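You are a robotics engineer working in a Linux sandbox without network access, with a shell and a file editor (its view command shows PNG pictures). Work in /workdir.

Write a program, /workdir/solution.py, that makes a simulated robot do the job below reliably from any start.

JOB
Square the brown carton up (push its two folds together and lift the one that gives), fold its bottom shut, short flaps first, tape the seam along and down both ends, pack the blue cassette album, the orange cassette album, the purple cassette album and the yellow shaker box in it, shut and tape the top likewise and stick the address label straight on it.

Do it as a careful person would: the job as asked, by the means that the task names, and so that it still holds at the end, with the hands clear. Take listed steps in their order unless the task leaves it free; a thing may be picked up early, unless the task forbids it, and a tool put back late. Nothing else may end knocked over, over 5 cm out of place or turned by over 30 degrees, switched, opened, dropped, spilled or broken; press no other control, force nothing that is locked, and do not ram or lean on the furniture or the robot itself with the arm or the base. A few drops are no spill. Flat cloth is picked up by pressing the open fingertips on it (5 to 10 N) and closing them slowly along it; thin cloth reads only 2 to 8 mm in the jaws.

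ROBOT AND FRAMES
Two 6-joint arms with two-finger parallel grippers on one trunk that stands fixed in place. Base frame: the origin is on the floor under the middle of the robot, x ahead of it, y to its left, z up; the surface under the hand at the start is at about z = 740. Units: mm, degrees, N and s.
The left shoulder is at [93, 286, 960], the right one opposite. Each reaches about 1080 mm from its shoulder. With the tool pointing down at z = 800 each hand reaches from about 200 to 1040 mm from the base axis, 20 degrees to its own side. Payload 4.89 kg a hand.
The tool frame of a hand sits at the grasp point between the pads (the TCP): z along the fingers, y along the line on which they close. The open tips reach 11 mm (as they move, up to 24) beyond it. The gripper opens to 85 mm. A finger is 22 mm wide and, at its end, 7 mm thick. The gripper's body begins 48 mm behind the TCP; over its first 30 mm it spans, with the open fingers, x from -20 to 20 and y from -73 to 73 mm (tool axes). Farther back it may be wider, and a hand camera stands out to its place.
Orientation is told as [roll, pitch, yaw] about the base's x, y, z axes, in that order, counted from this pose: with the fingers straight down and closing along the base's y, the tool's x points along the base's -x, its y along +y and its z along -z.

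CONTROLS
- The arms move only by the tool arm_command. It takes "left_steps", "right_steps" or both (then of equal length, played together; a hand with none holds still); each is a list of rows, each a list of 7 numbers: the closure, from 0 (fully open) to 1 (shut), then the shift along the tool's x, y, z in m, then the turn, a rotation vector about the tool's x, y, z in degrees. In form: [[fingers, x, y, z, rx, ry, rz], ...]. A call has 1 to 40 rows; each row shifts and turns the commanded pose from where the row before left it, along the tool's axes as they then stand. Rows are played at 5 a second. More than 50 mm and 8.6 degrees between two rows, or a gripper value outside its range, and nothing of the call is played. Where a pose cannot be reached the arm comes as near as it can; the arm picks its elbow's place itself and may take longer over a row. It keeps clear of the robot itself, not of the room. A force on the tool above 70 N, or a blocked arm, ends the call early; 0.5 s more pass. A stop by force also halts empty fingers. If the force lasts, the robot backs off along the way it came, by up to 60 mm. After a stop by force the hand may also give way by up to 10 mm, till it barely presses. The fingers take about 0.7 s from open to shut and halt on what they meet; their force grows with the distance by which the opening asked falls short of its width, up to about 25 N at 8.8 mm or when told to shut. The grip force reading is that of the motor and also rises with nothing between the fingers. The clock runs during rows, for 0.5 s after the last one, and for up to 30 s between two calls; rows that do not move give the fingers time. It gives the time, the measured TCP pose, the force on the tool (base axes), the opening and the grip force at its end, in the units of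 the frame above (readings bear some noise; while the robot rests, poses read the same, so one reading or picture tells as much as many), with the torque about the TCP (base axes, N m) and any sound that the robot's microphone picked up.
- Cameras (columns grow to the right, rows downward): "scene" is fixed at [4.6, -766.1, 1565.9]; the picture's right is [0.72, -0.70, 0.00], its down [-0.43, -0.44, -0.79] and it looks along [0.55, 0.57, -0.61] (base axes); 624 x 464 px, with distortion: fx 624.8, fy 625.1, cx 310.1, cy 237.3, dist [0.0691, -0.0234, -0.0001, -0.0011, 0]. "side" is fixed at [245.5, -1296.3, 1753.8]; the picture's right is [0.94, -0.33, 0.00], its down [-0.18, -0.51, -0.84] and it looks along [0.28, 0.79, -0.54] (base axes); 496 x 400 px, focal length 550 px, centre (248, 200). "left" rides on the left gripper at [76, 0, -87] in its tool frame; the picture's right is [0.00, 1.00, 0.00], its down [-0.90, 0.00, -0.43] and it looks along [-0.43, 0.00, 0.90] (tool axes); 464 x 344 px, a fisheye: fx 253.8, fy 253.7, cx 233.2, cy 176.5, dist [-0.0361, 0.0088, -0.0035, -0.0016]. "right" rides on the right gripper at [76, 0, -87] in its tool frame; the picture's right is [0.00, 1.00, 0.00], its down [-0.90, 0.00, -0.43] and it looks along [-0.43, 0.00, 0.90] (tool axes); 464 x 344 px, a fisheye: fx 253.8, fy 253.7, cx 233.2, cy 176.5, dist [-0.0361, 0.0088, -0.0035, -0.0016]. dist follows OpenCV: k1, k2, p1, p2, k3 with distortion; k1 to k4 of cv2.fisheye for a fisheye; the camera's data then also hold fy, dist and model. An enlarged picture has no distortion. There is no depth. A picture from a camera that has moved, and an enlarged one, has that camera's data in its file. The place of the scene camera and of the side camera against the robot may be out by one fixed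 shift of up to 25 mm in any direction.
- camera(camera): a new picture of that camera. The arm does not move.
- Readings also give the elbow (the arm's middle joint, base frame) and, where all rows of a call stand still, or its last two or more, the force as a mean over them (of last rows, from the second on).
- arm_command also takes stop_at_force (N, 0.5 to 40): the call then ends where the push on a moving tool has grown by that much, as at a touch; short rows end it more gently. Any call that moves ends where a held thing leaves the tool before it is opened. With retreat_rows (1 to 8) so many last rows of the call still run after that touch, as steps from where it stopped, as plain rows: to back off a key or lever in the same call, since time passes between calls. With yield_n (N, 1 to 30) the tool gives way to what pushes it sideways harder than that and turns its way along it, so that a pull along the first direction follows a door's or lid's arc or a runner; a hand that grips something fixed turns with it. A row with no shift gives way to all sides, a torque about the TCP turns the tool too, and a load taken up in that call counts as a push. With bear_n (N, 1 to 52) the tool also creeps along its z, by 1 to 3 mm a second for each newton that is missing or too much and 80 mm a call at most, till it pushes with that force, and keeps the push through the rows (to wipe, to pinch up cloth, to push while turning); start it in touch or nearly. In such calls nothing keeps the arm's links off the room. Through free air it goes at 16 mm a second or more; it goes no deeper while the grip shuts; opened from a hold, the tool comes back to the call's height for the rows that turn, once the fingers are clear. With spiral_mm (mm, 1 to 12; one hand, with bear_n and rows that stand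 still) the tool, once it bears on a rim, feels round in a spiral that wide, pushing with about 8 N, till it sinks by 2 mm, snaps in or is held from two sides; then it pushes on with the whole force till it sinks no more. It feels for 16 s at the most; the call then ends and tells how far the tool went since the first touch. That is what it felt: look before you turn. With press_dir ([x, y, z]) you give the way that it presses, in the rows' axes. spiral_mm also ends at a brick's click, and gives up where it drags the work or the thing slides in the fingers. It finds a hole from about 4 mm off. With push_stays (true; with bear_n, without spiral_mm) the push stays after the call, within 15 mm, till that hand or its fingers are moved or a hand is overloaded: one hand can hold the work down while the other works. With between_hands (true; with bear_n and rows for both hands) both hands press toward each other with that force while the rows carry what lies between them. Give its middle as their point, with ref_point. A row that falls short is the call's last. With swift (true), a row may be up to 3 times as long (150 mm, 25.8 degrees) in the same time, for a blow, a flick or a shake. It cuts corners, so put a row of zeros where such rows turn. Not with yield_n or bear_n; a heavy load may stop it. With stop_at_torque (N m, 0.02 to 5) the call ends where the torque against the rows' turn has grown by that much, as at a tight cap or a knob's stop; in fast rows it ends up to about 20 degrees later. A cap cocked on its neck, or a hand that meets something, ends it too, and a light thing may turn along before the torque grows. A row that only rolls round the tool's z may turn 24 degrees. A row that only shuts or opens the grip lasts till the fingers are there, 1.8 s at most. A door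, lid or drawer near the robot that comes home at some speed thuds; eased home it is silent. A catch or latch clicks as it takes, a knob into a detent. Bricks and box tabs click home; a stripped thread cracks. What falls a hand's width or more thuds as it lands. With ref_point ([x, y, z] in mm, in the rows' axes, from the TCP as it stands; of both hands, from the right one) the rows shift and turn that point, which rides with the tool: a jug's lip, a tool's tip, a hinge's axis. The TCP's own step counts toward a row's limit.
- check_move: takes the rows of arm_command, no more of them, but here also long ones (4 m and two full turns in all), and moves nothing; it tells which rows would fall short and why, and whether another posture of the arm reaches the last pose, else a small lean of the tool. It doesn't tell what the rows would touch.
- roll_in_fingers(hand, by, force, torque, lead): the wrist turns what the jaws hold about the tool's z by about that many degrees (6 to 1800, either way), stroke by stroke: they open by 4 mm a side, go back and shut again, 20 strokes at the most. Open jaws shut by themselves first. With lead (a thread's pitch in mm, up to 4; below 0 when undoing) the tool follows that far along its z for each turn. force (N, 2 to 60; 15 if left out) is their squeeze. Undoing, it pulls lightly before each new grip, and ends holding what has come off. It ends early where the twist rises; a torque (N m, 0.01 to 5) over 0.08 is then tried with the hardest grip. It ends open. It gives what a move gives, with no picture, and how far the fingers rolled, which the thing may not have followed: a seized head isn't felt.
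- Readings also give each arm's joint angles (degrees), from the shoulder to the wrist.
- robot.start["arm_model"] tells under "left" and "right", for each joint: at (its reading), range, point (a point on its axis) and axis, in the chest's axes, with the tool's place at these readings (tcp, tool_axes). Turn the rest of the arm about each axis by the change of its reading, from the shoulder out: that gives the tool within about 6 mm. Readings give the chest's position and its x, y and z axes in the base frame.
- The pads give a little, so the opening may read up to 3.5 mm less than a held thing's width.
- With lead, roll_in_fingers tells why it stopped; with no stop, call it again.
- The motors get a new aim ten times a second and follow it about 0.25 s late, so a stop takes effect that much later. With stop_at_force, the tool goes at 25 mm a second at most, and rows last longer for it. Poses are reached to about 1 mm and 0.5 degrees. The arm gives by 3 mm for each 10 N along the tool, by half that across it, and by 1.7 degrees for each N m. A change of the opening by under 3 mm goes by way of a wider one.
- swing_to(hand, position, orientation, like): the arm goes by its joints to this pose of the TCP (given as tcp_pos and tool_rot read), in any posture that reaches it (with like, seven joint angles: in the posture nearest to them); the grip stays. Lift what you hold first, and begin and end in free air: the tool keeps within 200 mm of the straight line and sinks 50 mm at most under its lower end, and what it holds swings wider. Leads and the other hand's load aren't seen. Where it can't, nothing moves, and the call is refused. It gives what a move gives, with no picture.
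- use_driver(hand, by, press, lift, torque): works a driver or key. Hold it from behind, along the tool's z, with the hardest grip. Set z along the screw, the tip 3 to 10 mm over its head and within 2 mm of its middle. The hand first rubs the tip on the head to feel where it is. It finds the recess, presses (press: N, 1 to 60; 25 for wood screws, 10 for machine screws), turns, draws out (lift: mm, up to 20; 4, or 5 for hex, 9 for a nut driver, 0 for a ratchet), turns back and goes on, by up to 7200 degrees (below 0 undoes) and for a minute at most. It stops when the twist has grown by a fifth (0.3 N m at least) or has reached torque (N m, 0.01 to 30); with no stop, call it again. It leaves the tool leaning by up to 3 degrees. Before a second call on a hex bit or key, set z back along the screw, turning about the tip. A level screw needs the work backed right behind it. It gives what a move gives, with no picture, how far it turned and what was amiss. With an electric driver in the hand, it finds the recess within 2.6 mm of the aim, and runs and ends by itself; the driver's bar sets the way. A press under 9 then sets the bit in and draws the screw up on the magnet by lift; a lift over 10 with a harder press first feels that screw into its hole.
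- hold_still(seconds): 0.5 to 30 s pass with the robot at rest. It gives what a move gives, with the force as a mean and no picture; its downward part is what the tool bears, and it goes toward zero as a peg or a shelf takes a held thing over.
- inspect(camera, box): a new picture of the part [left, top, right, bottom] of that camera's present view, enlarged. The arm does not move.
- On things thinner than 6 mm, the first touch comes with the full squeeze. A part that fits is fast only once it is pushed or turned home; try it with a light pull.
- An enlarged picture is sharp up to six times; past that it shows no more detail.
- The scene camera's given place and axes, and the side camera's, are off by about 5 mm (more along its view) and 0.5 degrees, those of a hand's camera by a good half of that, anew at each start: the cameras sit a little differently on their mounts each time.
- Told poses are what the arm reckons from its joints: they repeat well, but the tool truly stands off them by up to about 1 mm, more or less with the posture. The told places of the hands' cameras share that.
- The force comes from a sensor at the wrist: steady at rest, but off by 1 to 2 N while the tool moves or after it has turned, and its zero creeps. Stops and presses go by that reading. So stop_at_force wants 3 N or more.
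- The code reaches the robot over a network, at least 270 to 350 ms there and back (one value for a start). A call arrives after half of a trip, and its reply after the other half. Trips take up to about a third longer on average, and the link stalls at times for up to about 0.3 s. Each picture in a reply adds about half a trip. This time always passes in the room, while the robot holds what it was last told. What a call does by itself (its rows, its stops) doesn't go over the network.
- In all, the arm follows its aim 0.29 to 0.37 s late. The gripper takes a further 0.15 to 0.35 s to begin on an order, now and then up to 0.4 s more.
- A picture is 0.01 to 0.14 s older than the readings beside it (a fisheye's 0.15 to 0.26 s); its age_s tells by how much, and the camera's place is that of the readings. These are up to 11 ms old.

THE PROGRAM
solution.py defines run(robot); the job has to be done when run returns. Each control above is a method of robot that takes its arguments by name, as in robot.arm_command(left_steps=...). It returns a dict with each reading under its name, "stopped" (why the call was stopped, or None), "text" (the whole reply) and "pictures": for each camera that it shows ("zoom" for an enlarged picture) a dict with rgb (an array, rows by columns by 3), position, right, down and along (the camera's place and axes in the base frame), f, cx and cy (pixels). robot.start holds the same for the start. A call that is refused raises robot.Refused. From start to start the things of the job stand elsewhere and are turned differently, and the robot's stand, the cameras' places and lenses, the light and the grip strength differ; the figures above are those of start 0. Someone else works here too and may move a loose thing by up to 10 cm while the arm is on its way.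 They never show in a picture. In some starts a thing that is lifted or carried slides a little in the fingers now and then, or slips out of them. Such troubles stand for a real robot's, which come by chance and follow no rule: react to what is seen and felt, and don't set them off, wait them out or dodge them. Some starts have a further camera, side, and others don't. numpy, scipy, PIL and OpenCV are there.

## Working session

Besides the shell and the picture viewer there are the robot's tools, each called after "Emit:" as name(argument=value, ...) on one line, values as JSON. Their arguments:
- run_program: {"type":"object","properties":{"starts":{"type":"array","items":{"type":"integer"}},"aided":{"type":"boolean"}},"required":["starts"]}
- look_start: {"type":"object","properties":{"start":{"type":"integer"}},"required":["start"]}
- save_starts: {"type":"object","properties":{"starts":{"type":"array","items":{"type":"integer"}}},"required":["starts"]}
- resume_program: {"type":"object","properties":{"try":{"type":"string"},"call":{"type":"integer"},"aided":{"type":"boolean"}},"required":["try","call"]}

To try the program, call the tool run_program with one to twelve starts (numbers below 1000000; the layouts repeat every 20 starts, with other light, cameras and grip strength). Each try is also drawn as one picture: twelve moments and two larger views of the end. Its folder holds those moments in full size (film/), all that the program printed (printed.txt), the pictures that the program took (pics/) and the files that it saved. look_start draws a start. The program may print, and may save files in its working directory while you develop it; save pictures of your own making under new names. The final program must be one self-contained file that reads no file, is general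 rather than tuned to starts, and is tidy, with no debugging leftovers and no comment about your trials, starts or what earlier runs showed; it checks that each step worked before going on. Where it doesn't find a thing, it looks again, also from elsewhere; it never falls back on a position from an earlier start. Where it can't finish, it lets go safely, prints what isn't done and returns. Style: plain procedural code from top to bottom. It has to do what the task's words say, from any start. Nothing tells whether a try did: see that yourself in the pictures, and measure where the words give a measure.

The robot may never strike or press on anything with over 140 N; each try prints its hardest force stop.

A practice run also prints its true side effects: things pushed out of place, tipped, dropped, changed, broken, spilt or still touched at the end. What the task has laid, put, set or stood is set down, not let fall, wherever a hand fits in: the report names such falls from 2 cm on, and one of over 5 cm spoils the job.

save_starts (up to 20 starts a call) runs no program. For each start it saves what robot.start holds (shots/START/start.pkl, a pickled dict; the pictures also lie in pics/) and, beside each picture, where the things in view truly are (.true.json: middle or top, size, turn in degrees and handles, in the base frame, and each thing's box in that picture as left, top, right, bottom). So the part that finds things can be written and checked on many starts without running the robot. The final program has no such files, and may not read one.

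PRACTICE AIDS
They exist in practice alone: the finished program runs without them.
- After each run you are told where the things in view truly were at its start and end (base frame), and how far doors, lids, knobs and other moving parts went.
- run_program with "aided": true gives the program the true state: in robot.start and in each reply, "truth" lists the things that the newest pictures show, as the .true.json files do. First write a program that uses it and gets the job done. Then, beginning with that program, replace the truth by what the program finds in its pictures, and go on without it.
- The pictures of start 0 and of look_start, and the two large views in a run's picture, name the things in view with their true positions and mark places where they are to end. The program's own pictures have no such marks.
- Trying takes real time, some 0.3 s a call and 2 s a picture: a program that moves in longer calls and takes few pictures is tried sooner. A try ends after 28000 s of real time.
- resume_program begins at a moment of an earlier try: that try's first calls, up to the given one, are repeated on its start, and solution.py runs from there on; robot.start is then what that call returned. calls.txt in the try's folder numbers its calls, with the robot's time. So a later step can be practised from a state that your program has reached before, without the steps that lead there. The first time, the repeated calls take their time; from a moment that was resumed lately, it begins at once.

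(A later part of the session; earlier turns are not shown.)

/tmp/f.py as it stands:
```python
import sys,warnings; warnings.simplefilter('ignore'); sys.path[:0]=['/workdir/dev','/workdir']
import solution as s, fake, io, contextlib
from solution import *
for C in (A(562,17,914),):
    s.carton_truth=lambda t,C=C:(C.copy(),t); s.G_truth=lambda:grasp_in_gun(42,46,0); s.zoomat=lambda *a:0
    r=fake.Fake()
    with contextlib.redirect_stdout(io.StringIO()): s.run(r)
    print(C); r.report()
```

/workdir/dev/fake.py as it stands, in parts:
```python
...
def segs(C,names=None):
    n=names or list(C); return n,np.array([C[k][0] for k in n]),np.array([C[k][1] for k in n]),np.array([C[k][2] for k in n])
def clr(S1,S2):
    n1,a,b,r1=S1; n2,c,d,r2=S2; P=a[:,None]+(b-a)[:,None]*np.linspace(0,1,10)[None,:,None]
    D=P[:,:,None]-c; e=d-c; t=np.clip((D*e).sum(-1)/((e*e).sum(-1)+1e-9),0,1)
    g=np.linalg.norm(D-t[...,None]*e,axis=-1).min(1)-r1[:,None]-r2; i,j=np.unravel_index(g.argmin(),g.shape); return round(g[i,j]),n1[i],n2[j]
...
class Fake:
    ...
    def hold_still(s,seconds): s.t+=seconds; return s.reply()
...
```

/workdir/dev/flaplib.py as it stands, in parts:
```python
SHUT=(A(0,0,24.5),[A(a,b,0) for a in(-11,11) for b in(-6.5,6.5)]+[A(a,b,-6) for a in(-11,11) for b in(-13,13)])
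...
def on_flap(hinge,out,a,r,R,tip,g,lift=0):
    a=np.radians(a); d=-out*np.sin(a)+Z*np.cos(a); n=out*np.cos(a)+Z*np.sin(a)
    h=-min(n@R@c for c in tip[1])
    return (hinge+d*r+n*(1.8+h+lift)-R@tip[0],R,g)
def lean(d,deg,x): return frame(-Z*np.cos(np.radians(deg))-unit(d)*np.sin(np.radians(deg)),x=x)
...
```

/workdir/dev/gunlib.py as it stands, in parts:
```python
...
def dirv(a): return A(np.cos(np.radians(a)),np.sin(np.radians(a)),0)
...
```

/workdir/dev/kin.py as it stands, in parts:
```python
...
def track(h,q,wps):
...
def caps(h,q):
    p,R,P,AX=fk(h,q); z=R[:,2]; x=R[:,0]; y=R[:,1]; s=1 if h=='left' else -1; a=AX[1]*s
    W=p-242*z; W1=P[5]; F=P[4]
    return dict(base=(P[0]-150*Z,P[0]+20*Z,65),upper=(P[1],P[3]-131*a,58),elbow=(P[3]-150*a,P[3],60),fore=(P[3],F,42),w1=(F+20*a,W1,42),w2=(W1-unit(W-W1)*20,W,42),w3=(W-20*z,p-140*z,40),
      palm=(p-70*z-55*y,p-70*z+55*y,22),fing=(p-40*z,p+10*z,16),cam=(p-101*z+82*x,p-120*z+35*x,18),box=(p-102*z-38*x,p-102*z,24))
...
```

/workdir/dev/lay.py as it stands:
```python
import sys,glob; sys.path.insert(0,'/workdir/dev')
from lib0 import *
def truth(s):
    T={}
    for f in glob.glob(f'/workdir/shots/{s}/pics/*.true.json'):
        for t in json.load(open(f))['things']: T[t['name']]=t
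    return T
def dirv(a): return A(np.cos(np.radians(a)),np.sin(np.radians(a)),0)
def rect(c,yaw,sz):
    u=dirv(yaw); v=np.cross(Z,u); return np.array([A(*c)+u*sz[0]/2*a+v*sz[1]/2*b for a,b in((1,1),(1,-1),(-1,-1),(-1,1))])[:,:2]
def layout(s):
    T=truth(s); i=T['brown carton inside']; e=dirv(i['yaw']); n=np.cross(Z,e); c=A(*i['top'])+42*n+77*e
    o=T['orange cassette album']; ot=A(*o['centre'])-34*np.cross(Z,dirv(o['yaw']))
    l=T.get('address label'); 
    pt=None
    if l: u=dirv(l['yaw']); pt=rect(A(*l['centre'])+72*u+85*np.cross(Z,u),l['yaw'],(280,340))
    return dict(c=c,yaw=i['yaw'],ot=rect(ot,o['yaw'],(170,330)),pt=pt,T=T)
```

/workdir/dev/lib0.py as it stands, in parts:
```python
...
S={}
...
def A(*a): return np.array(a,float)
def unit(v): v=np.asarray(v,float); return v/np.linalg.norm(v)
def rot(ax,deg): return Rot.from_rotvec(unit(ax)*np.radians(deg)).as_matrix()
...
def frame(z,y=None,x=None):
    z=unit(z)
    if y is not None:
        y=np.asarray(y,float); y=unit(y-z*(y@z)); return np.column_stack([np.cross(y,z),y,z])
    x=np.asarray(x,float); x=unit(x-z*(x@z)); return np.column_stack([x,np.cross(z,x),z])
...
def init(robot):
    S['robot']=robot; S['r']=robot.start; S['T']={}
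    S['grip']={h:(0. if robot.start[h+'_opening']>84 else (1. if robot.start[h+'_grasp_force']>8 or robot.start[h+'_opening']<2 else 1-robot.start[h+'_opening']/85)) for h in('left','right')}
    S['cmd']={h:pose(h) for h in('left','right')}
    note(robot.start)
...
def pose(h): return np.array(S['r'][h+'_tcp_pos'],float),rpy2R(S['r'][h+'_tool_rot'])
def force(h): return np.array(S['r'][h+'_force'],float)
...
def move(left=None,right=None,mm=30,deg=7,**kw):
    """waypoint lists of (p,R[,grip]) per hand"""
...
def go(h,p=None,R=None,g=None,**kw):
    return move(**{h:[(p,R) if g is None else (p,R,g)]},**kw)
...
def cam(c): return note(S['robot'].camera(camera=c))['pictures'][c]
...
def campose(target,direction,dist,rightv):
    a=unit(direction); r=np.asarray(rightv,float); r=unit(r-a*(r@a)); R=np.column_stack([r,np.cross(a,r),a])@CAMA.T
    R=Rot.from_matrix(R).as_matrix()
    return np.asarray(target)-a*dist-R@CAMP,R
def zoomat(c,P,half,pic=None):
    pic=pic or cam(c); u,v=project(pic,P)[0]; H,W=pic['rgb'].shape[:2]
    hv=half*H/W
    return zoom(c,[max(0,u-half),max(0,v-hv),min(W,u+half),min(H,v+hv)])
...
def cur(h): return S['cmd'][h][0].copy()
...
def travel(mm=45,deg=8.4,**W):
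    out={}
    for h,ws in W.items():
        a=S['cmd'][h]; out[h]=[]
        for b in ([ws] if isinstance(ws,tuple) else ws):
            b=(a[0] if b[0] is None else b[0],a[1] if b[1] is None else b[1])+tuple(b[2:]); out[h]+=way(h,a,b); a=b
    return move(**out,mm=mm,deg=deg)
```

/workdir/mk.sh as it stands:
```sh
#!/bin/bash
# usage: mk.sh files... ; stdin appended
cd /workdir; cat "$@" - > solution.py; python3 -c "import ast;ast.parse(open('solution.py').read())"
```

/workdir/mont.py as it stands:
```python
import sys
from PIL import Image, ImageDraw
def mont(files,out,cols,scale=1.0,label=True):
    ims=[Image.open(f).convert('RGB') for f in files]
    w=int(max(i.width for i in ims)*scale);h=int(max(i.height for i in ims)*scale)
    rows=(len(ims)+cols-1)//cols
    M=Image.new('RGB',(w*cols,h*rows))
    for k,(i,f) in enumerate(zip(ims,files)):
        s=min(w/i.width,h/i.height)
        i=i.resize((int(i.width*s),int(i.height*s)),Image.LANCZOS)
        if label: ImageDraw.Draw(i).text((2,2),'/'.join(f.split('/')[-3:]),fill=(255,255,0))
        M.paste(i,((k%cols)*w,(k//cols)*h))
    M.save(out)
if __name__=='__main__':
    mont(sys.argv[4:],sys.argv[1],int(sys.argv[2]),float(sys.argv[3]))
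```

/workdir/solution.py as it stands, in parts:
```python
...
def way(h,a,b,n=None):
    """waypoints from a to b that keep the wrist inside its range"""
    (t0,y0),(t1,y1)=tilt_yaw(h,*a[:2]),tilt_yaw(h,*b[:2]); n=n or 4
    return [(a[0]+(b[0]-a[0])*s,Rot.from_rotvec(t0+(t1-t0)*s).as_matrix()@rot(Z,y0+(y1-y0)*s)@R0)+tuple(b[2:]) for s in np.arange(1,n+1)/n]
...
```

Emit:
resume_program(try="034_start9", call=265, aided=true)

```text
start 9: the program ran to its end; ended at 686 s after 33 calls; force stops 0; side effects: to label is still touched; picture: runs/038_start9/film.png
truly, at the start (base frame, mm): brown carton middle [561.0, 154.0, 742.0], turned -88.0 degrees; blue cassette album middle [673.0, 403.0, 780.0], turned -78.0 degrees; brown carton inside top [519.0, 152.0, 821.0], turned -88.0 degrees; orange cassette album middle [745.0, 420.0, 780.0], turned -76.0 degrees; purple cassette album middle [817.0, 438.0, 780.0], turned -74.0 degrees; yellow shaker box middle [600.0, 375.0, 778.0], turned -72.0 degrees; address label middle [469.0, -247.0, 819.0], turned -95.0 degrees; brown carton back wall middle [568.0, -1.0, 751.0], turned to 178.0 degrees (shut 90.0, open 0.0); brown carton right wall middle [569.0, -39.0, 744.0], turned to 2.0 degrees (shut 90.0, open 0.0); brown carton back bottom flap middle [480.0, -5.0, 751.0], turned to 0.0 degrees (shut 90.0, open 0.0); brown carton right bottom flap middle [486.0, -42.0, 744.0], turned to -0.0 degrees (shut 90.0, open 0.0); brown carton back top flap middle [655.0, 3.0, 751.0], turned to 0.0 degrees (shut 90.0, open 0.0); brown carton right top flap middle [653.0, -35.0, 744.0], turned to -0.0 degrees (shut 90.0, open 0.0); order tray middle [712.0, 412.0, 746.0], turned -76.0 degrees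; label feeder middle [495.0, -249.0, 781.0], turned -95.0 degrees; red patch plug middle [788.0, 579.0, 751.0], turned -90.0 degrees
truly, at the end (base frame, mm): brown carton middle [518.0, -45.0, 790.0], turned 154.0 degrees; address label middle [409.0, -241.0, 865.0], turned -93.0 degrees; brown carton front top flap middle [536.0, -10.0, 838.0], turned to 90.0 degrees (shut 90.0, open 0.0); label feeder middle [495.0, -249.0, 781.0], turned -95.0 degrees; brown carton right top flap middle [484.0, 60.0, 834.0], turned to 89.9 degrees (shut 90.0, open 0.0); brown carton front bottom flap middle [536.0, -10.0, 742.0], turned to 90.0 degrees (shut 90.0, open 0.0); brown carton right wall middle [448.0, 78.0, 790.0], turned to 89.6 degrees (shut 90.0, open 0.0); brown carton left top flap middle [622.0, -8.0, 834.0], turned to 89.9 degrees (shut 90.0, open 0.0); brown carton back top flap middle [570.0, 62.0, 838.0], turned to 90.2 degrees (shut 90.0, open 0.0); packing tray middle [547.0, -326.0, 744.0], turned -95.0 degrees; red tape gun middle [532.0, -392.0, 773.0], turned -5.0 degrees; brown carton left wall middle [658.0, -25.0, 790.0], turned to 89.6 degrees (shut 90.0, open 0.0); brown carton back wall middle [588.0, 98.0, 790.0], turned to 90.4 degrees (shut 90.0, open 0.0); carton leaflet middle [869.0, 3.0, 873.0], turned -90.0 degrees
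truly, parts that move: brown carton back wall turns from 90 (shut) to 0 (open) degrees: 178 at the start, 90.4 to 178 on the way, 90.4 at the end; brown carton right wall turns from 90 (shut) to 0 (open) degrees: 2 at the start, 2 to 89.6 on the way, 89.6 at the end; brown carton back bottom flap turns from 90 (shut) to 0 (open) degrees: 0 at the start, 0 to 0 on the way, 0 at the end; brown carton right bottom flap turns from 90 (shut) to 0 (open) degrees: -0 at the start, -0 to 89.7 on the way, 89.7 at the end; brown carton back top flap turns from 90 (shut) to 0 (open) degrees: 0 at the start, 0 to 90.2 on the way, 90.2 at the end; brown carton right top flap turns from 90 (shut) to 0 (open) degrees: -0 at the start, -0 to 89.9 on the way, 89.9 at the end; brown carton front top flap turns from 90 (shut) to 0 (open) degrees: 90 at the start, 90 to 90 on the way, 90 at the end; brown carton front bottom flap turns from 90 (shut) to 0 (open) degrees: 90 at the start, 90 to 90 on the way, 90 at the end
pre [ 405. -278.  828.] F [-0.2  0.2  1.2] 36.4 [469.0, -247.0, 819.0] -95.0 0 [818.0, 820.0] [495.0, -249.0, 781.0] 0
[-44.5, 18.1, 0.0, 151.7, 111.1, 30.5, -14.0]
0 [ 425. -280.  828.] F [-2.   0.9  0.2] 36.7 [469.0, -247.0, 820.0] -95.0 0 [818.0, 821.0] [495.0, -249.0, 781.0] 0
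10 [ 426. -280.  834.] F [-0.3  0.4  0.5] 36.4 [469.0, -247.0, 822.0] -95.0 0 [818.0, 827.0] [495.0, -249.0, 781.0] 0
30 [ 430. -280.  847.] F [0.  0.  0.4] 36.4 [472.0, -247.0, 829.0] -95.0 0 [818.0, 841.0] [495.0, -249.0, 781.0] 0
50 [ 439. -281.  857.] F [-0.2  0.   0.5] 36.4 [476.0, -247.0, 834.0] -95.0 0 [818.0, 850.0] [495.0, -249.0, 781.0] 0
shut [ 425. -280.  845.] F [0.4 0.2 1. ] 0.4 [476.0, -246.0, 834.0] -94.0 1 [819.0, 849.0] [495.0, -249.0, 781.0] 0
5 [ 422. -280.  849.] F [0.1 0.5 1.1] 0.4 [473.0, -246.0, 836.0] -94.0 7 [819.0, 853.0] [495.0, -249.0, 781.0] 0
15 [ 415. -279.  857.] F [0.2 0.6 0.7] 0.4 [466.0, -246.0, 839.0] -95.0 17 [818.0, 861.0] [495.0, -249.0, 781.0] 0
40 [ 399. -278.  876.] F [0.1 0.6 0.2] 0.4 [447.0, -245.0, 849.0] -94.0 32 [819.0, 880.0] [495.0, -249.0, 781.0] 0
80 [ 374. -275.  906.] F [0.1 0.4 0.5] 0.4 [409.0, -241.0, 865.0] -93.0 55 [819.0, 911.0] [495.0, -249.0, 781.0] 0
```

```bash
cd /workdir && rm /tmp/m.png; python3 mont.py /tmp/m.png 5 0.68 $(ls runs/038_start9/pics/*_zoom.png | tail -n +2)
```

```text
(no output)
```

View /tmp/m.png

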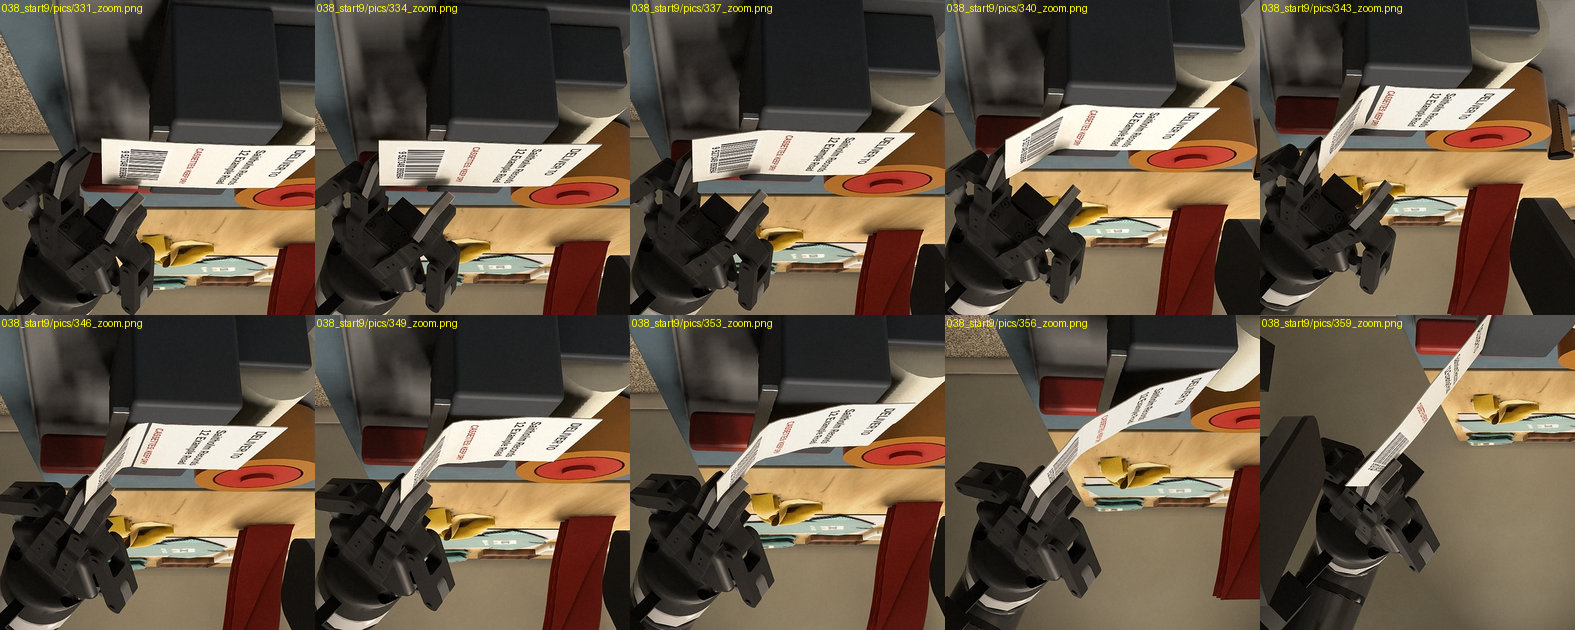

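```bash
cd /workdir && tail -1 runs/038_start9/calls.txt; ./mk.sh dev/lib0.py dev/gunlib.py dev/flaplib.py <<'E'
def run(robot):
    init(robot)
    C=A(553,26,840); t=dirv(154); w=np.cross(Z,t); L=C+w*38
    def lab(tag,c='left'):
        pic=cam(c); zoomat(c,L+Z*15,110,pic); l=S['T'].get('address label',{}); d=A(*l.get('centre',C))-C
        print(tag,'F',force('right'),force('left'),A(d@t,d@w,d[2]),l.get('yaw'),l.get('tilt'),l.get('foot_top_z'))
    a=-t; b=-w; Q=rot(b,45); n=Q@Z; d=Q@a; z=Q@rot(Z,70)@a; R=frame(z,y=n)
    def P(a3,a2,o=0,lift=0): return (L+a*57+Z*(1+lift)-rot(b,a3)@a*38-rot(b,a2)@a*38-d*26-b*14-z*24+n*o/2,R,1-o/85)
    go('right',cur('right')+Z*60)
    travel(left=[(cur('left')+Y*150+Z*60,None),campose(L+Z*15,-Z*.8+w+t*.4,270,-t)+(0,)])
    travel(right=P(53,51,0,30),mm=25); lab('over')
    move(right=P(53,51),mm=6); lab('touch')
    move(right=[P(30,40),P(15,30),P(0,18)],mm=5); lab('laid')
    go('right',cur('right')+t*5,mm=2); lab('shift')
    RL=lean(-t-w,30,-t); tip=lambda s,lift: on_flap(L+t*s-Z*1.8,t,90,0,RL,SHUT,1,lift)
    travel(left=[tip(-38,60),tip(-38,20)],mm=25); move(left=tip(-38,-3),mm=4); lab('press','right')
    move(right=[(P(0,18,o)[0]+t*5,R,1-o/85) for o in(4,8,12,16,16,16)]); lab('open','right')
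    go('right',cur('right')-d*30-n*3,mm=3); lab('out','right')
    go('right',cur('right')-z*90+Z*50,mm=15); lab('away','right')
    move(left=[tip(-38,10),tip(0,10),tip(0,-3)],mm=5); lab('mid','right')
    move(left=[tip(0,12),tip(38,12),tip(38,-3)],mm=5); lab('tab','right')
    travel(left=[tip(38,60),campose(C,-Z,270,-t)+(0,)]); lab('end')
E
python3 /tmp/f.py
```

```text
298 685.8 s inspect
[562.  17. 914.]
  time 51 calls 14
```

Emit:
resume_program(try="038_start9", call=298, aided=true)

```text
start 9: the program crashed; ended at 693 s after 3 calls; force stops 0; side effects: to label is still touched; picture: runs/039_start9/film.png
truly, at the start (base frame, mm): brown carton middle [561.0, 154.0, 742.0], turned -88.0 degrees; blue cassette album middle [673.0, 403.0, 780.0], turned -78.0 degrees; brown carton inside top [519.0, 152.0, 821.0], turned -88.0 degrees; orange cassette album middle [745.0, 420.0, 780.0], turned -76.0 degrees; purple cassette album middle [817.0, 438.0, 780.0], turned -74.0 degrees; yellow shaker box middle [600.0, 375.0, 778.0], turned -72.0 degrees; address label middle [469.0, -247.0, 819.0], turned -95.0 degrees; brown carton back wall middle [568.0, -1.0, 751.0], turned to 178.0 degrees (shut 90.0, open 0.0); brown carton right wall middle [569.0, -39.0, 744.0], turned to 2.0 degrees (shut 90.0, open 0.0); brown carton back bottom flap middle [480.0, -5.0, 751.0], turned to 0.0 degrees (shut 90.0, open 0.0); brown carton right bottom flap middle [486.0, -42.0, 744.0], turned to -0.0 degrees (shut 90.0, open 0.0); brown carton back top flap middle [655.0, 3.0, 751.0], turned to 0.0 degrees (shut 90.0, open 0.0); brown carton right top flap middle [653.0, -35.0, 744.0], turned to -0.0 degrees (shut 90.0, open 0.0);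 order tray middle [712.0, 412.0, 746.0], turned -76.0 degrees; label feeder middle [495.0, -249.0, 781.0], turned -95.0 degrees; red patch plug middle [788.0, 579.0, 751.0], turned -90.0 degrees
truly, at the end (base frame, mm): brown carton middle [518.0, -45.0, 790.0], turned 154.0 degrees; address label middle [451.0, -168.0, 916.0], turned -95.0 degrees; brown carton back top flap middle [570.0, 62.0, 838.0], turned to 90.2 degrees (shut 90.0, open 0.0); brown carton left top flap middle [622.0, -8.0, 834.0], turned to 89.9 degrees (shut 90.0, open 0.0); brown carton front top flap middle [536.0, -10.0, 838.0], turned to 90.0 degrees (shut 90.0, open 0.0); brown carton back wall middle [588.0, 98.0, 790.0], turned to 90.4 degrees (shut 90.0, open 0.0); brown carton right top flap middle [484.0, 60.0, 834.0], turned to 89.9 degrees (shut 90.0, open 0.0); label feeder middle [495.0, -249.0, 781.0], turned -95.0 degrees; brown carton left wall middle [658.0, -25.0, 790.0], turned to 89.6 degrees (shut 90.0, open 0.0); brown carton right wall middle [448.0, 78.0, 790.0], turned to 89.6 degrees (shut 90.0, open 0.0); packing tray middle [547.0, -326.0, 744.0], turned -95.0 degrees; carton leaflet middle [869.0, 3.0, 873.0], turned -90.0 degrees; red tape gun middle [532.0, -392.0, 773.0], turned -5.0 degrees; order tray middle [712.0, 412.0, 746.0], turned -76.0 degrees
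truly, parts that move: brown carton back wall turns from 90 (shut) to 0 (open) degrees: 178 at the start, 90.4 to 178 on the way, 90.4 at the end; brown carton right wall turns from 90 (shut) to 0 (open) degrees: 2 at the start, 2 to 89.6 on the way, 89.6 at the end; brown carton back bottom flap turns from 90 (shut) to 0 (open) degrees: 0 at the start, 0 to 0 on the way, 0 at the end; brown carton right bottom flap turns from 90 (shut) to 0 (open) degrees: -0 at the start, -0 to -0 on the way, -0 at the end; brown carton back top flap turns from 90 (shut) to 0 (open) degrees: 0 at the start, 0 to 90.2 on the way, 90.2 at the end; brown carton right top flap turns from 90 (shut) to 0 (open) degrees: -0 at the start, -0 to 89.9 on the way, 89.9 at the end; brown carton front top flap turns from 90 (shut) to 0 (open) degrees: 90 at the start, 90 to 90 on the way, 90 at the end; brown carton front bottom flap turns from 90 (shut) to 0 (open) degrees: 90 at the start, 90 to 90 on the way, 90 at the end
  !! right hand out of reach, approached as far as the arm can: row 5 (row 5: the arm would meet the robot's body; short by 23.0 mm and 2.0 degrees)
Traceback (most recent call last):
  File "solution.py", line 257, in run
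    travel(right=P(53,51,0,30),mm=25); lab('over')
    ~~~~~~^^^^^^^^^^^^^^^^^^^^^^^^^^^
  File "solution.py", line 132, in travel
    return move(**out,mm=mm,deg=deg)
  File "solution.py", line 64, in move
    if any(np.linalg.norm(pose(h)[0]-S['cmd'][h][0])>25 for h in W) and not r['stopped'] and not kw: raise RuntimeError('fell short %s'%[(h,pose(h)[0],S['cmd'][h][0]) for h in W])
                                                                                                     ^^^^^^^^^^^^^^^^^^^^^^^^^^^^^^^^^^^^^^^^^^^^^^^^^^^^^^^^^^^^^^^^^^^^^^^^^^^^^^
RuntimeError: fell short [('right', array([ 417.4, -198.9,  963.8]), array([507.8, -34.9, 955.1]))]
```

```bash
cd /workdir && rm /tmp/m.png; python3 mont.py /tmp/m.png 4 0.75 $(ls runs/039_start9/pics/*_zoom.png | tail -n +2)
```

```text
Traceback (most recent call last):
  File "/workdir/mont.py", line 15, in <module>
    mont(sys.argv[4:],sys.argv[1],int(sys.argv[2]),float(sys.argv[3]))
    ~~~~^^^^^^^^^^^^^^^^^^^^^^^^^^^^^^^^^^^^^^^^^^^^^^^^^^^^^^^^^^^^^^
  File "/workdir/mont.py", line 5, in mont
    w=int(max(i.width for i in ims)*scale);h=int(max(i.height for i in ims)*scale)
          ~~~^^^^^^^^^^^^^^^^^^^^^^
ValueError: max() iterable argument is empty
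```

View /tmp/m.png

```text
The path /tmp/m.png does not exist. Please provide a valid path.
```

```bash
cd /workdir && cat > /tmp/c.py <<'E'
import sys,warnings; warnings.simplefilter('ignore'); sys.path[:0]=['/workdir/dev','/workdir']
from solution import *
import kin,fake
from fake import clr,segs
def Rl(a,phi,g=70): b=np.cross(Z,a); Q=rot(b,phi); return frame(Q@rot(Z,g)@a,y=Q@Z)
q=A(-44.5, 18.1, 0.0, 151.7, 111.1, 30.5, -14.0); h='right'
a=(A(374,-275,966),Rl(dirv(-5),50)); b=(A(508,-35,955),Rl(dirv(-26),45))
for (q,ok),w in zip(kin.track(h,q,[a]+way(h,a,b,11)),[a]+way(h,a,b,11)):
    C=kin.caps(h,q); print(w[0].round(),q.round(),clr(segs(C,['base','upper']),segs(C,['w1','w2','w3','palm','cam'])),clr(segs(C,['fore']),segs(C,['w3','palm','cam','fing'])),clr(segs(C),segs({'t':(A(0,0,700),A(0,0,1700),0)})))
E
python3 /tmp/c.py
```

```text
[ 374. -275.  966.] [-50. -19.   0. 147.  66.  35. -19.] (66, 'upper', 'palm') (68, 'fore', 'w3') (171, 'elbow', 't')
[ 386. -253.  965.] [-44. -21.   0. 149.  73.  28. -11.] (86, 'upper', 'palm') (67, 'fore', 'w3') (152, 'elbow', 't')
[ 398. -231.  964.] [-38. -22.   0. 152.  86.  22.   1.] (75, 'upper', 'w2') (66, 'fore', 'w3') (143, 'elbow', 't')
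[ 411. -210.  963.] [-32. -19.   0. 157. 112.  18.  20.] (43, 'upper', 'w2') (65, 'fore', 'w3') (155, 'elbow', 't')
[ 423. -188.  962.] [-26.  -5.   0. 161. 158.  16.  49.] (9, 'upper', 'w2') (65, 'fore', 'w3') (220, 'elbow', 't')
[ 435. -166.  961.] [-19.  15.   0. 160. 204.  18.  76.] (21, 'upper', 'w2') (58, 'fore', 'w3') (250, 'upper', 't')
[ 447. -144.  960.] [-13.  25.   0. 155. 226.  23.  94.] (56, 'upper', 'w2') (44, 'fore', 'w3') (242, 'upper', 't')
[ 459. -122.  959.] [ -7.  29.   0. 151. 237.  30. 105.] (88, 'upper', 'w2') (37, 'fore', 'w3') (235, 'upper', 't')
[ 471. -100.  958.] [ -1.  31.   0. 147. 241.  36. 112.] (96, 'upper', 'w3') (35, 'fore', 'w3') (231, 'upper', 't')
[484. -79. 957.] [  4.  32.   0. 143. 243.  43. 117.] (106, 'upper', 'w3') (35, 'fore', 'w3') (229, 'upper', 't')
[496. -57. 956.] [  9.  34.   0. 140. 244.  49. 120.] (117, 'upper', 'w3') (36, 'fore', 'w3') (228, 'upper', 't')
[508. -35. 955.] [ 13.  36.   0. 136. 244.  55. 123.] (128, 'upper', 'w3') (37, 'fore', 'w3') (227, 'upper', 't')
```

```bash
cd /workdir && python3 - <<'E'
s=open('solution.py').read()
s=s.replace("    go('right',cur('right')+Z*60)\n","    go('right',cur('right')+Z*60); go('right',A(560,-275,990))\n").replace("travel(right=P(53,51,0,30),mm=25)","travel(right=[(A(570,-110,990),R),P(53,51,0,30)],mm=25)")
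open('solution.py','w').write(s)
s=open('/tmp/f.py').read().replace("fake.Fake()","fake.Fake({'right':[-50,-19,0,147,66,35,-19]})"); open('/tmp/f3.py','w').write(s)
E
python3 /tmp/f3.py
```

```text
[562.  17. 914.]
  time 54 calls 15
```

Emit:
resume_program(try="038_start9", call=298, aided=true)

```text
start 9: the program ran to its end; ended at 751 s after 37 calls; force stops 0; side effects: none; picture: runs/040_start9/film.png
truly, at the start (base frame, mm): brown carton middle [561.0, 154.0, 742.0], turned -88.0 degrees; blue cassette album middle [673.0, 403.0, 780.0], turned -78.0 degrees; brown carton inside top [519.0, 152.0, 821.0], turned -88.0 degrees; orange cassette album middle [745.0, 420.0, 780.0], turned -76.0 degrees; purple cassette album middle [817.0, 438.0, 780.0], turned -74.0 degrees; yellow shaker box middle [600.0, 375.0, 778.0], turned -72.0 degrees; address label middle [469.0, -247.0, 819.0], turned -95.0 degrees; brown carton back wall middle [568.0, -1.0, 751.0], turned to 178.0 degrees (shut 90.0, open 0.0); brown carton right wall middle [569.0, -39.0, 744.0], turned to 2.0 degrees (shut 90.0, open 0.0); brown carton back bottom flap middle [480.0, -5.0, 751.0], turned to 0.0 degrees (shut 90.0, open 0.0); brown carton right bottom flap middle [486.0, -42.0, 744.0], turned to -0.0 degrees (shut 90.0, open 0.0); brown carton back top flap middle [655.0, 3.0, 751.0], turned to 0.0 degrees (shut 90.0, open 0.0); brown carton right top flap middle [653.0, -35.0, 744.0], turned to -0.0 degrees (shut 90.0, open 0.0); order tray middle [712.0, 412.0, 746.0], turned -76.0 degrees; label feeder middle [495.0, -249.0, 781.0], turned -95.0 degrees; red patch plug middle [788.0, 579.0, 751.0], turned -90.0 degrees
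truly, at the end (base frame, mm): brown carton middle [515.0, -43.0, 790.0], turned 153.0 degrees; address label middle [535.0, -4.0, 840.0], turned -116.0 degrees; brown carton front top flap middle [532.0, -8.0, 838.0], turned to 90.0 degrees (shut 90.0, open 0.0); brown carton back top flap middle [567.0, 64.0, 838.0], turned to 89.8 degrees (shut 90.0, open 0.0); brown carton left top flap middle [619.0, -7.0, 834.0], turned to 89.7 degrees (shut 90.0, open 0.0); brown carton right top flap middle [481.0, 63.0, 834.0], turned to 89.7 degrees (shut 90.0, open 0.0); brown carton back wall middle [585.0, 99.0, 790.0], turned to 90.4 degrees (shut 90.0, open 0.0); brown carton left wall middle [654.0, -25.0, 790.0], turned to 89.6 degrees (shut 90.0, open 0.0); brown carton right wall middle [446.0, 81.0, 790.0], turned to 89.6 degrees (shut 90.0, open 0.0); brown carton front bottom flap middle [532.0, -8.0, 742.0], turned to 90.0 degrees (shut 90.0, open 0.0); label feeder middle [495.0, -249.0, 781.0], turned -95.0 degrees; carton leaflet middle [869.0, 3.0, 873.0], turned -90.0 degrees; packing tray middle [547.0, -326.0, 744.0], turned -95.0 degrees; red tape gun middle [532.0, -392.0, 773.0], turned -5.0 degrees
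truly, parts that move: brown carton back wall turns from 90 (shut) to 0 (open) degrees: 178 at the start, 90.4 to 178 on the way, 90.4 at the end; brown carton right wall turns from 90 (shut) to 0 (open) degrees: 2 at the start, 2 to 89.6 on the way, 89.6 at the end; brown carton back bottom flap turns from 90 (shut) to 0 (open) degrees: 0 at the start, 0 to 0 on the way, 0 at the end; brown carton right bottom flap turns from 90 (shut) to 0 (open) degrees: -0 at the start, -0 to -0 on the way, -0 at the end; brown carton back top flap turns from 90 (shut) to 0 (open) degrees: 0 at the start, 0 to 90.2 on the way, 89.8 at the end; brown carton right top flap turns from 90 (shut) to 0 (open) degrees: -0 at the start, -0 to 89.9 on the way, 89.7 at the end; brown carton front top flap turns from 90 (shut) to 0 (open) degrees: 90 at the start, 90 to 90 on the way, 90 at the end; brown carton front bottom flap turns from 90 (shut) to 0 (open) degrees: 90 at the start, 90 to 90 on the way, 90 at the end
over F [-0.2  0.5  1.5] [-1.1 -0.3 -1.8] [-16.2  37.7  69. ] -109.0 56 [861.0, 958.0]
touch F [-0.8  0.8  1.6] [-1.  -0.6 -1.8] [-20.7  35.5  44. ] -114.0 51 [840.0, 928.0]
laid F [-1.1  0.5  1.7] [-1.  -1.3 -1.7] [-7.3 35.4 20. ] -115.0 16 [840.0, 880.0]
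shift F [ 1.  -0.4  0.8] [-1.4 -1.2 -1.8] [-2.8 35.4 19. ] -116.0 16 [840.0, 879.0]
press F [0.7 0.5 0.6] [0.8 0.9 7.6] [-2.8 35.4 20. ] -116.0 17 [840.0, 879.0]
open F [-1.4  1.1  1.4] [0.8 0.6 7.3] [-2.8 35.4 20. ] -116.0 21 [840.0, 880.0]
out F [-0.8  0.4  1.2] [0.8 0.6 6.9] [ 3.  34.9  0. ] -116.0 0 [840.0, 841.0]
away F [-0.6  1.2  1.3] [0.4 0.4 6.7] [ 3.  34.9  0. ] -116.0 0 [840.0, 841.0]
mid F [-0.8  1.2  1.4] [0.6 0.9 6.7] [ 3.  34.9  0. ] -116.0 0 [840.0, 841.0]
tab F [-0.5  1.   1.2] [0.4 0.5 8. ] [ 3.  34.9  0. ] -116.0 0 [840.0, 841.0]
end F [-0.9  0.7  1.6] [ 0.3  1.5 -2.8] [ 3.  34.9  0. ] -116.0 0 [840.0, 841.0]
```

```bash
cd /workdir && python3 mont.py /tmp/m.png 4 0.75 $(ls runs/040_start9/pics/*_zoom.png | tail -n +2)
```

```text
(no output)
```

View /tmp/m.png

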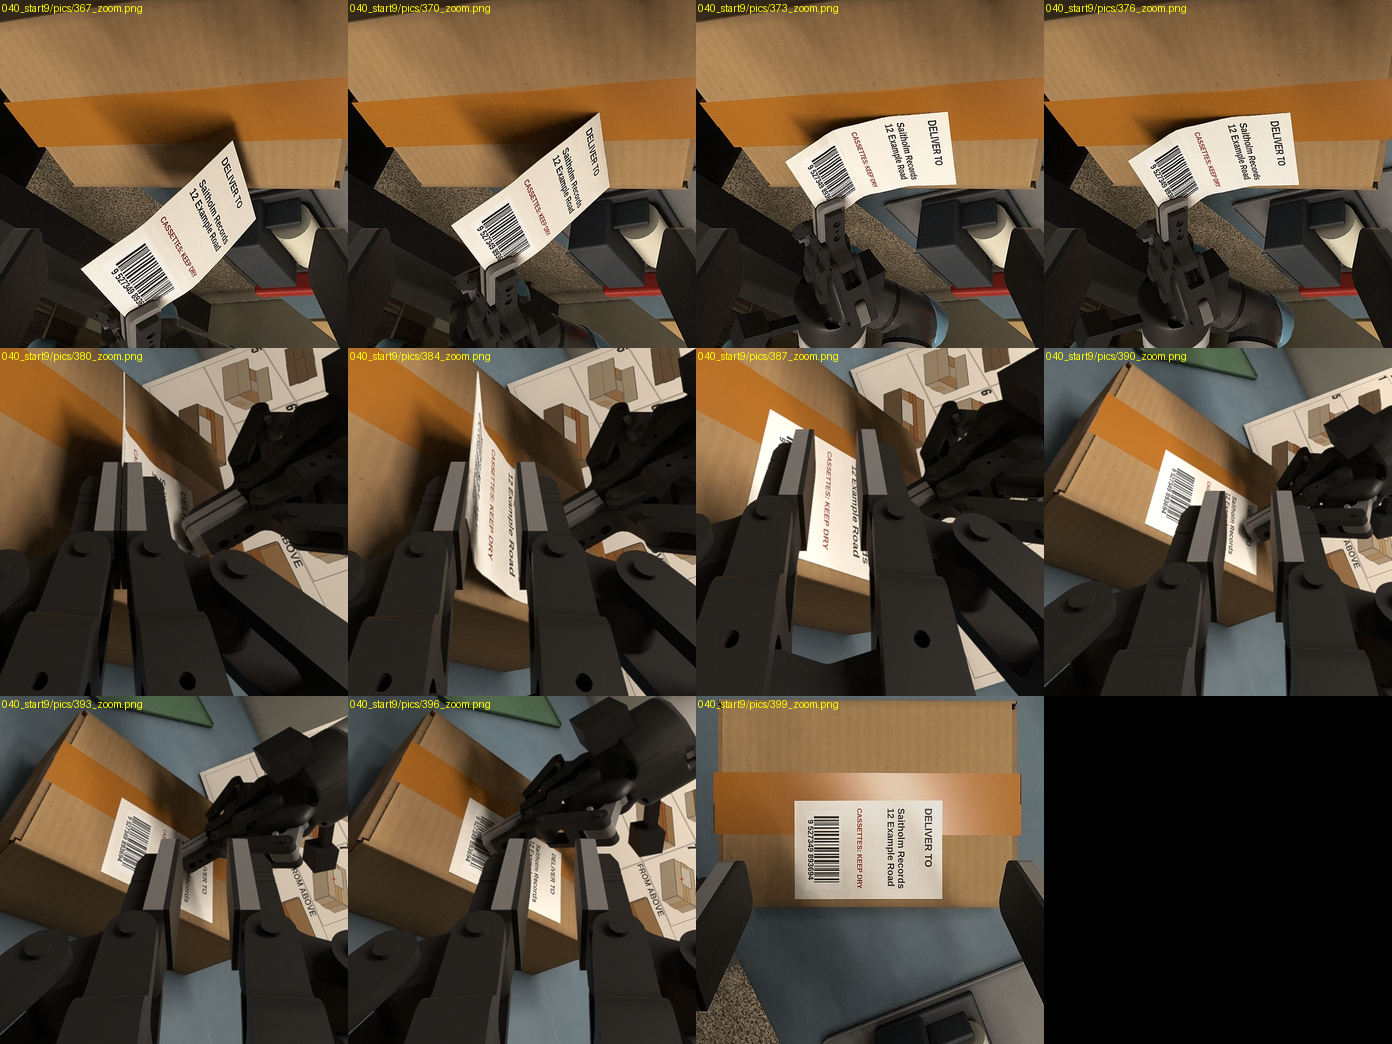

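```bash
cd /workdir
cat > /tmp/g.py <<'E'
import sys; sys.path.insert(0,'/workdir/dev')
from lay import *
def gap(poly,c,e,n,s,ns):
    if poly is None: return 999
    for d in range(0,300):
        if any(cv2.pointPolygonTest(poly.astype(np.float32),tuple(map(float,(c+e*s*(193+d)+n*k)[:2])),False)>=0 for k in ns): return d
    return 300
im=np.full((4*300,5*330,3),255,np.uint8)
for s in range(20):
    L=layout(s); c=L['c']; e=dirv(L['yaw']); n=np.cross(Z,e)
    print(s,'fingers',gap(L['ot'],c,e,n,-1,(-43,0,43)),gap(L['pt'],c,e,n,1,(-43,0,43)),'whole',gap(L['ot'],c,e,n,-1,range(-127,128,10)),gap(L['pt'],c,e,n,1,range(-127,128,10)))
    def draw(P,col): cv2.polylines(im,[np.int32(np.c_[(s%5)*330+165-P[:,1]/4,(s//5)*300+330-P[:,0]/4])],True,col)
    draw(rect(c,L['yaw'],(386,254)),(0,100,200)); draw(L['ot'],(0,150,0)); draw(L['pt'],(100,100,100))
    for k,t in L['T'].items():
        if 'carton' not in k or 'leaf' in k:
            if 'size' in t and 'tray' not in k: draw(rect(t['centre'],t['yaw'],t['size']),(200,0,0))
    cv2.putText(im,str(s),((s%5)*330+5,(s//5)*300+50),0,.6,(0,0,0))
cv2.imwrite('/tmp/m.png',im)
E
python3 /tmp/g.py
```

```text
0 fingers 42 34 whole 6 7
1 fingers 47 46 whole 0 29
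2 fingers 75 59 whole 74 48
3 fingers 19 14 whole 15 10
4 fingers 44 4 whole 30 2
5 fingers 39 29 whole 22 14
6 fingers 49 6 whole 42 0
7 fingers 300 54 whole 36 33
8 fingers 76 5 whole 33 0
9 fingers 26 67 whole 21 56
10 fingers 29 20 whole 24 18
11 fingers 34 8 whole 26 6
12 fingers 83 9 whole 65 0
13 fingers 50 44 whole 43 39
14 fingers 50 21 whole 51 19
15 fingers 30 55 whole 12 36
16 fingers 68 28 whole 64 12
17 fingers 22 28 whole 21 28
18 fingers 35 35 whole 18 29
19 fingers 24 37 whole 16 8
```

View /tmp/m.png

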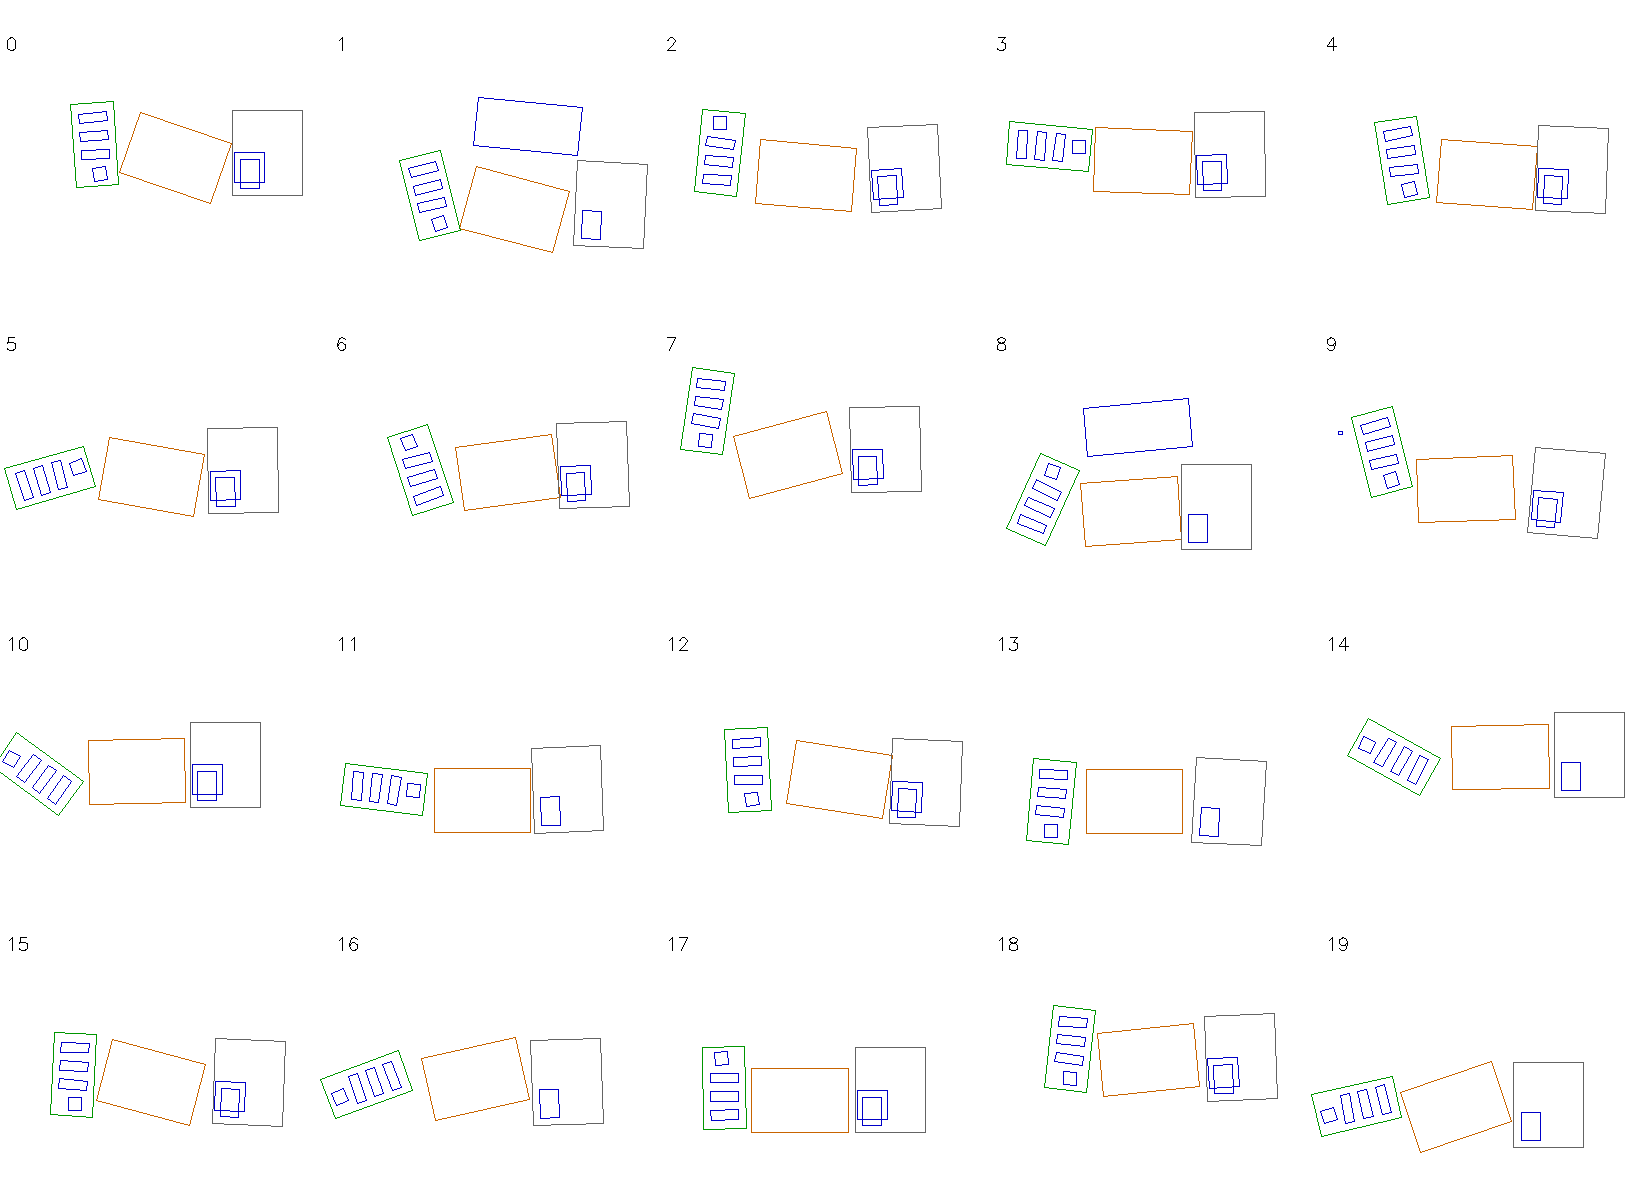

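```bash
cd /workdir && ./mk.sh dev/lib0.py dev/gunlib.py <<'E'
def view(T,d,dist,yaw):
    d=unit(d); r=dirv(yaw+90); r=unit(r-d*(r@d)); a=rot(r,-12)@d
    return campose(T-d*dist+a*100,a,100,r)+(0,)
def run(robot):
    init(robot); out=[]
    def shot(tag,**W):
        travel(**W); S['robot'].hold_still(seconds=.5)
        for h in W:
            p=cam(h); out.append((tag,h,p,pose(h),S['r'].get('truth')))
    shot('s',left=view(A(560,260,760),-Z,520,0),right=view(A(560,-260,760),-Z,520,0))
    T=S['T']; b=T.get('brown carton',{'centre':[600,100,742],'yaw':-90}); e=dirv(b['yaw']); c=A(*b['centre'])+77*e
    TL,TR=A(c[0]+30,c[1]+260,760),A(c[0]+30,c[1]-260,760)
    shot('c1',left=view(TL,-Z,340,75),right=view(TR,-Z,340,-75))
    shot('c2',left=view(TL,-Z-.55*Y,340,20),right=view(TR,-Z+.55*Y,340,-20))
    shot('c3',left=view(TL+X*60,-Z+.45*X,340,-20),right=view(TR+X*60,-Z+.45*X,340,20))
    shot('c4',left=view(TL,-Z,340,-85),right=view(TR,-Z,340,85))
    shot('fold',left=view(c-e*200,-Z,340,0),right=view(c+e*200,-Z,340,0))
    o=A(*T.get('orange cassette album',{'centre':[650,400,780]})['centre']); l=A(*T.get('address label',{'centre':[500,-250,819]})['centre'])
    shot('near',left=view(o,-Z+X*max(0,o[0]-720)/400,280,0),right=view(l,-Z,200,0))
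    shot('gun',right=view(l+A(60,-150,-35),-Z,330,0))
    pickle.dump((out,T),open('data.pkl','wb'))
E
python3 /tmp/f.py; rm -f data.pkl
```

```text
[562.  17. 914.]
  time 26 calls 8
```

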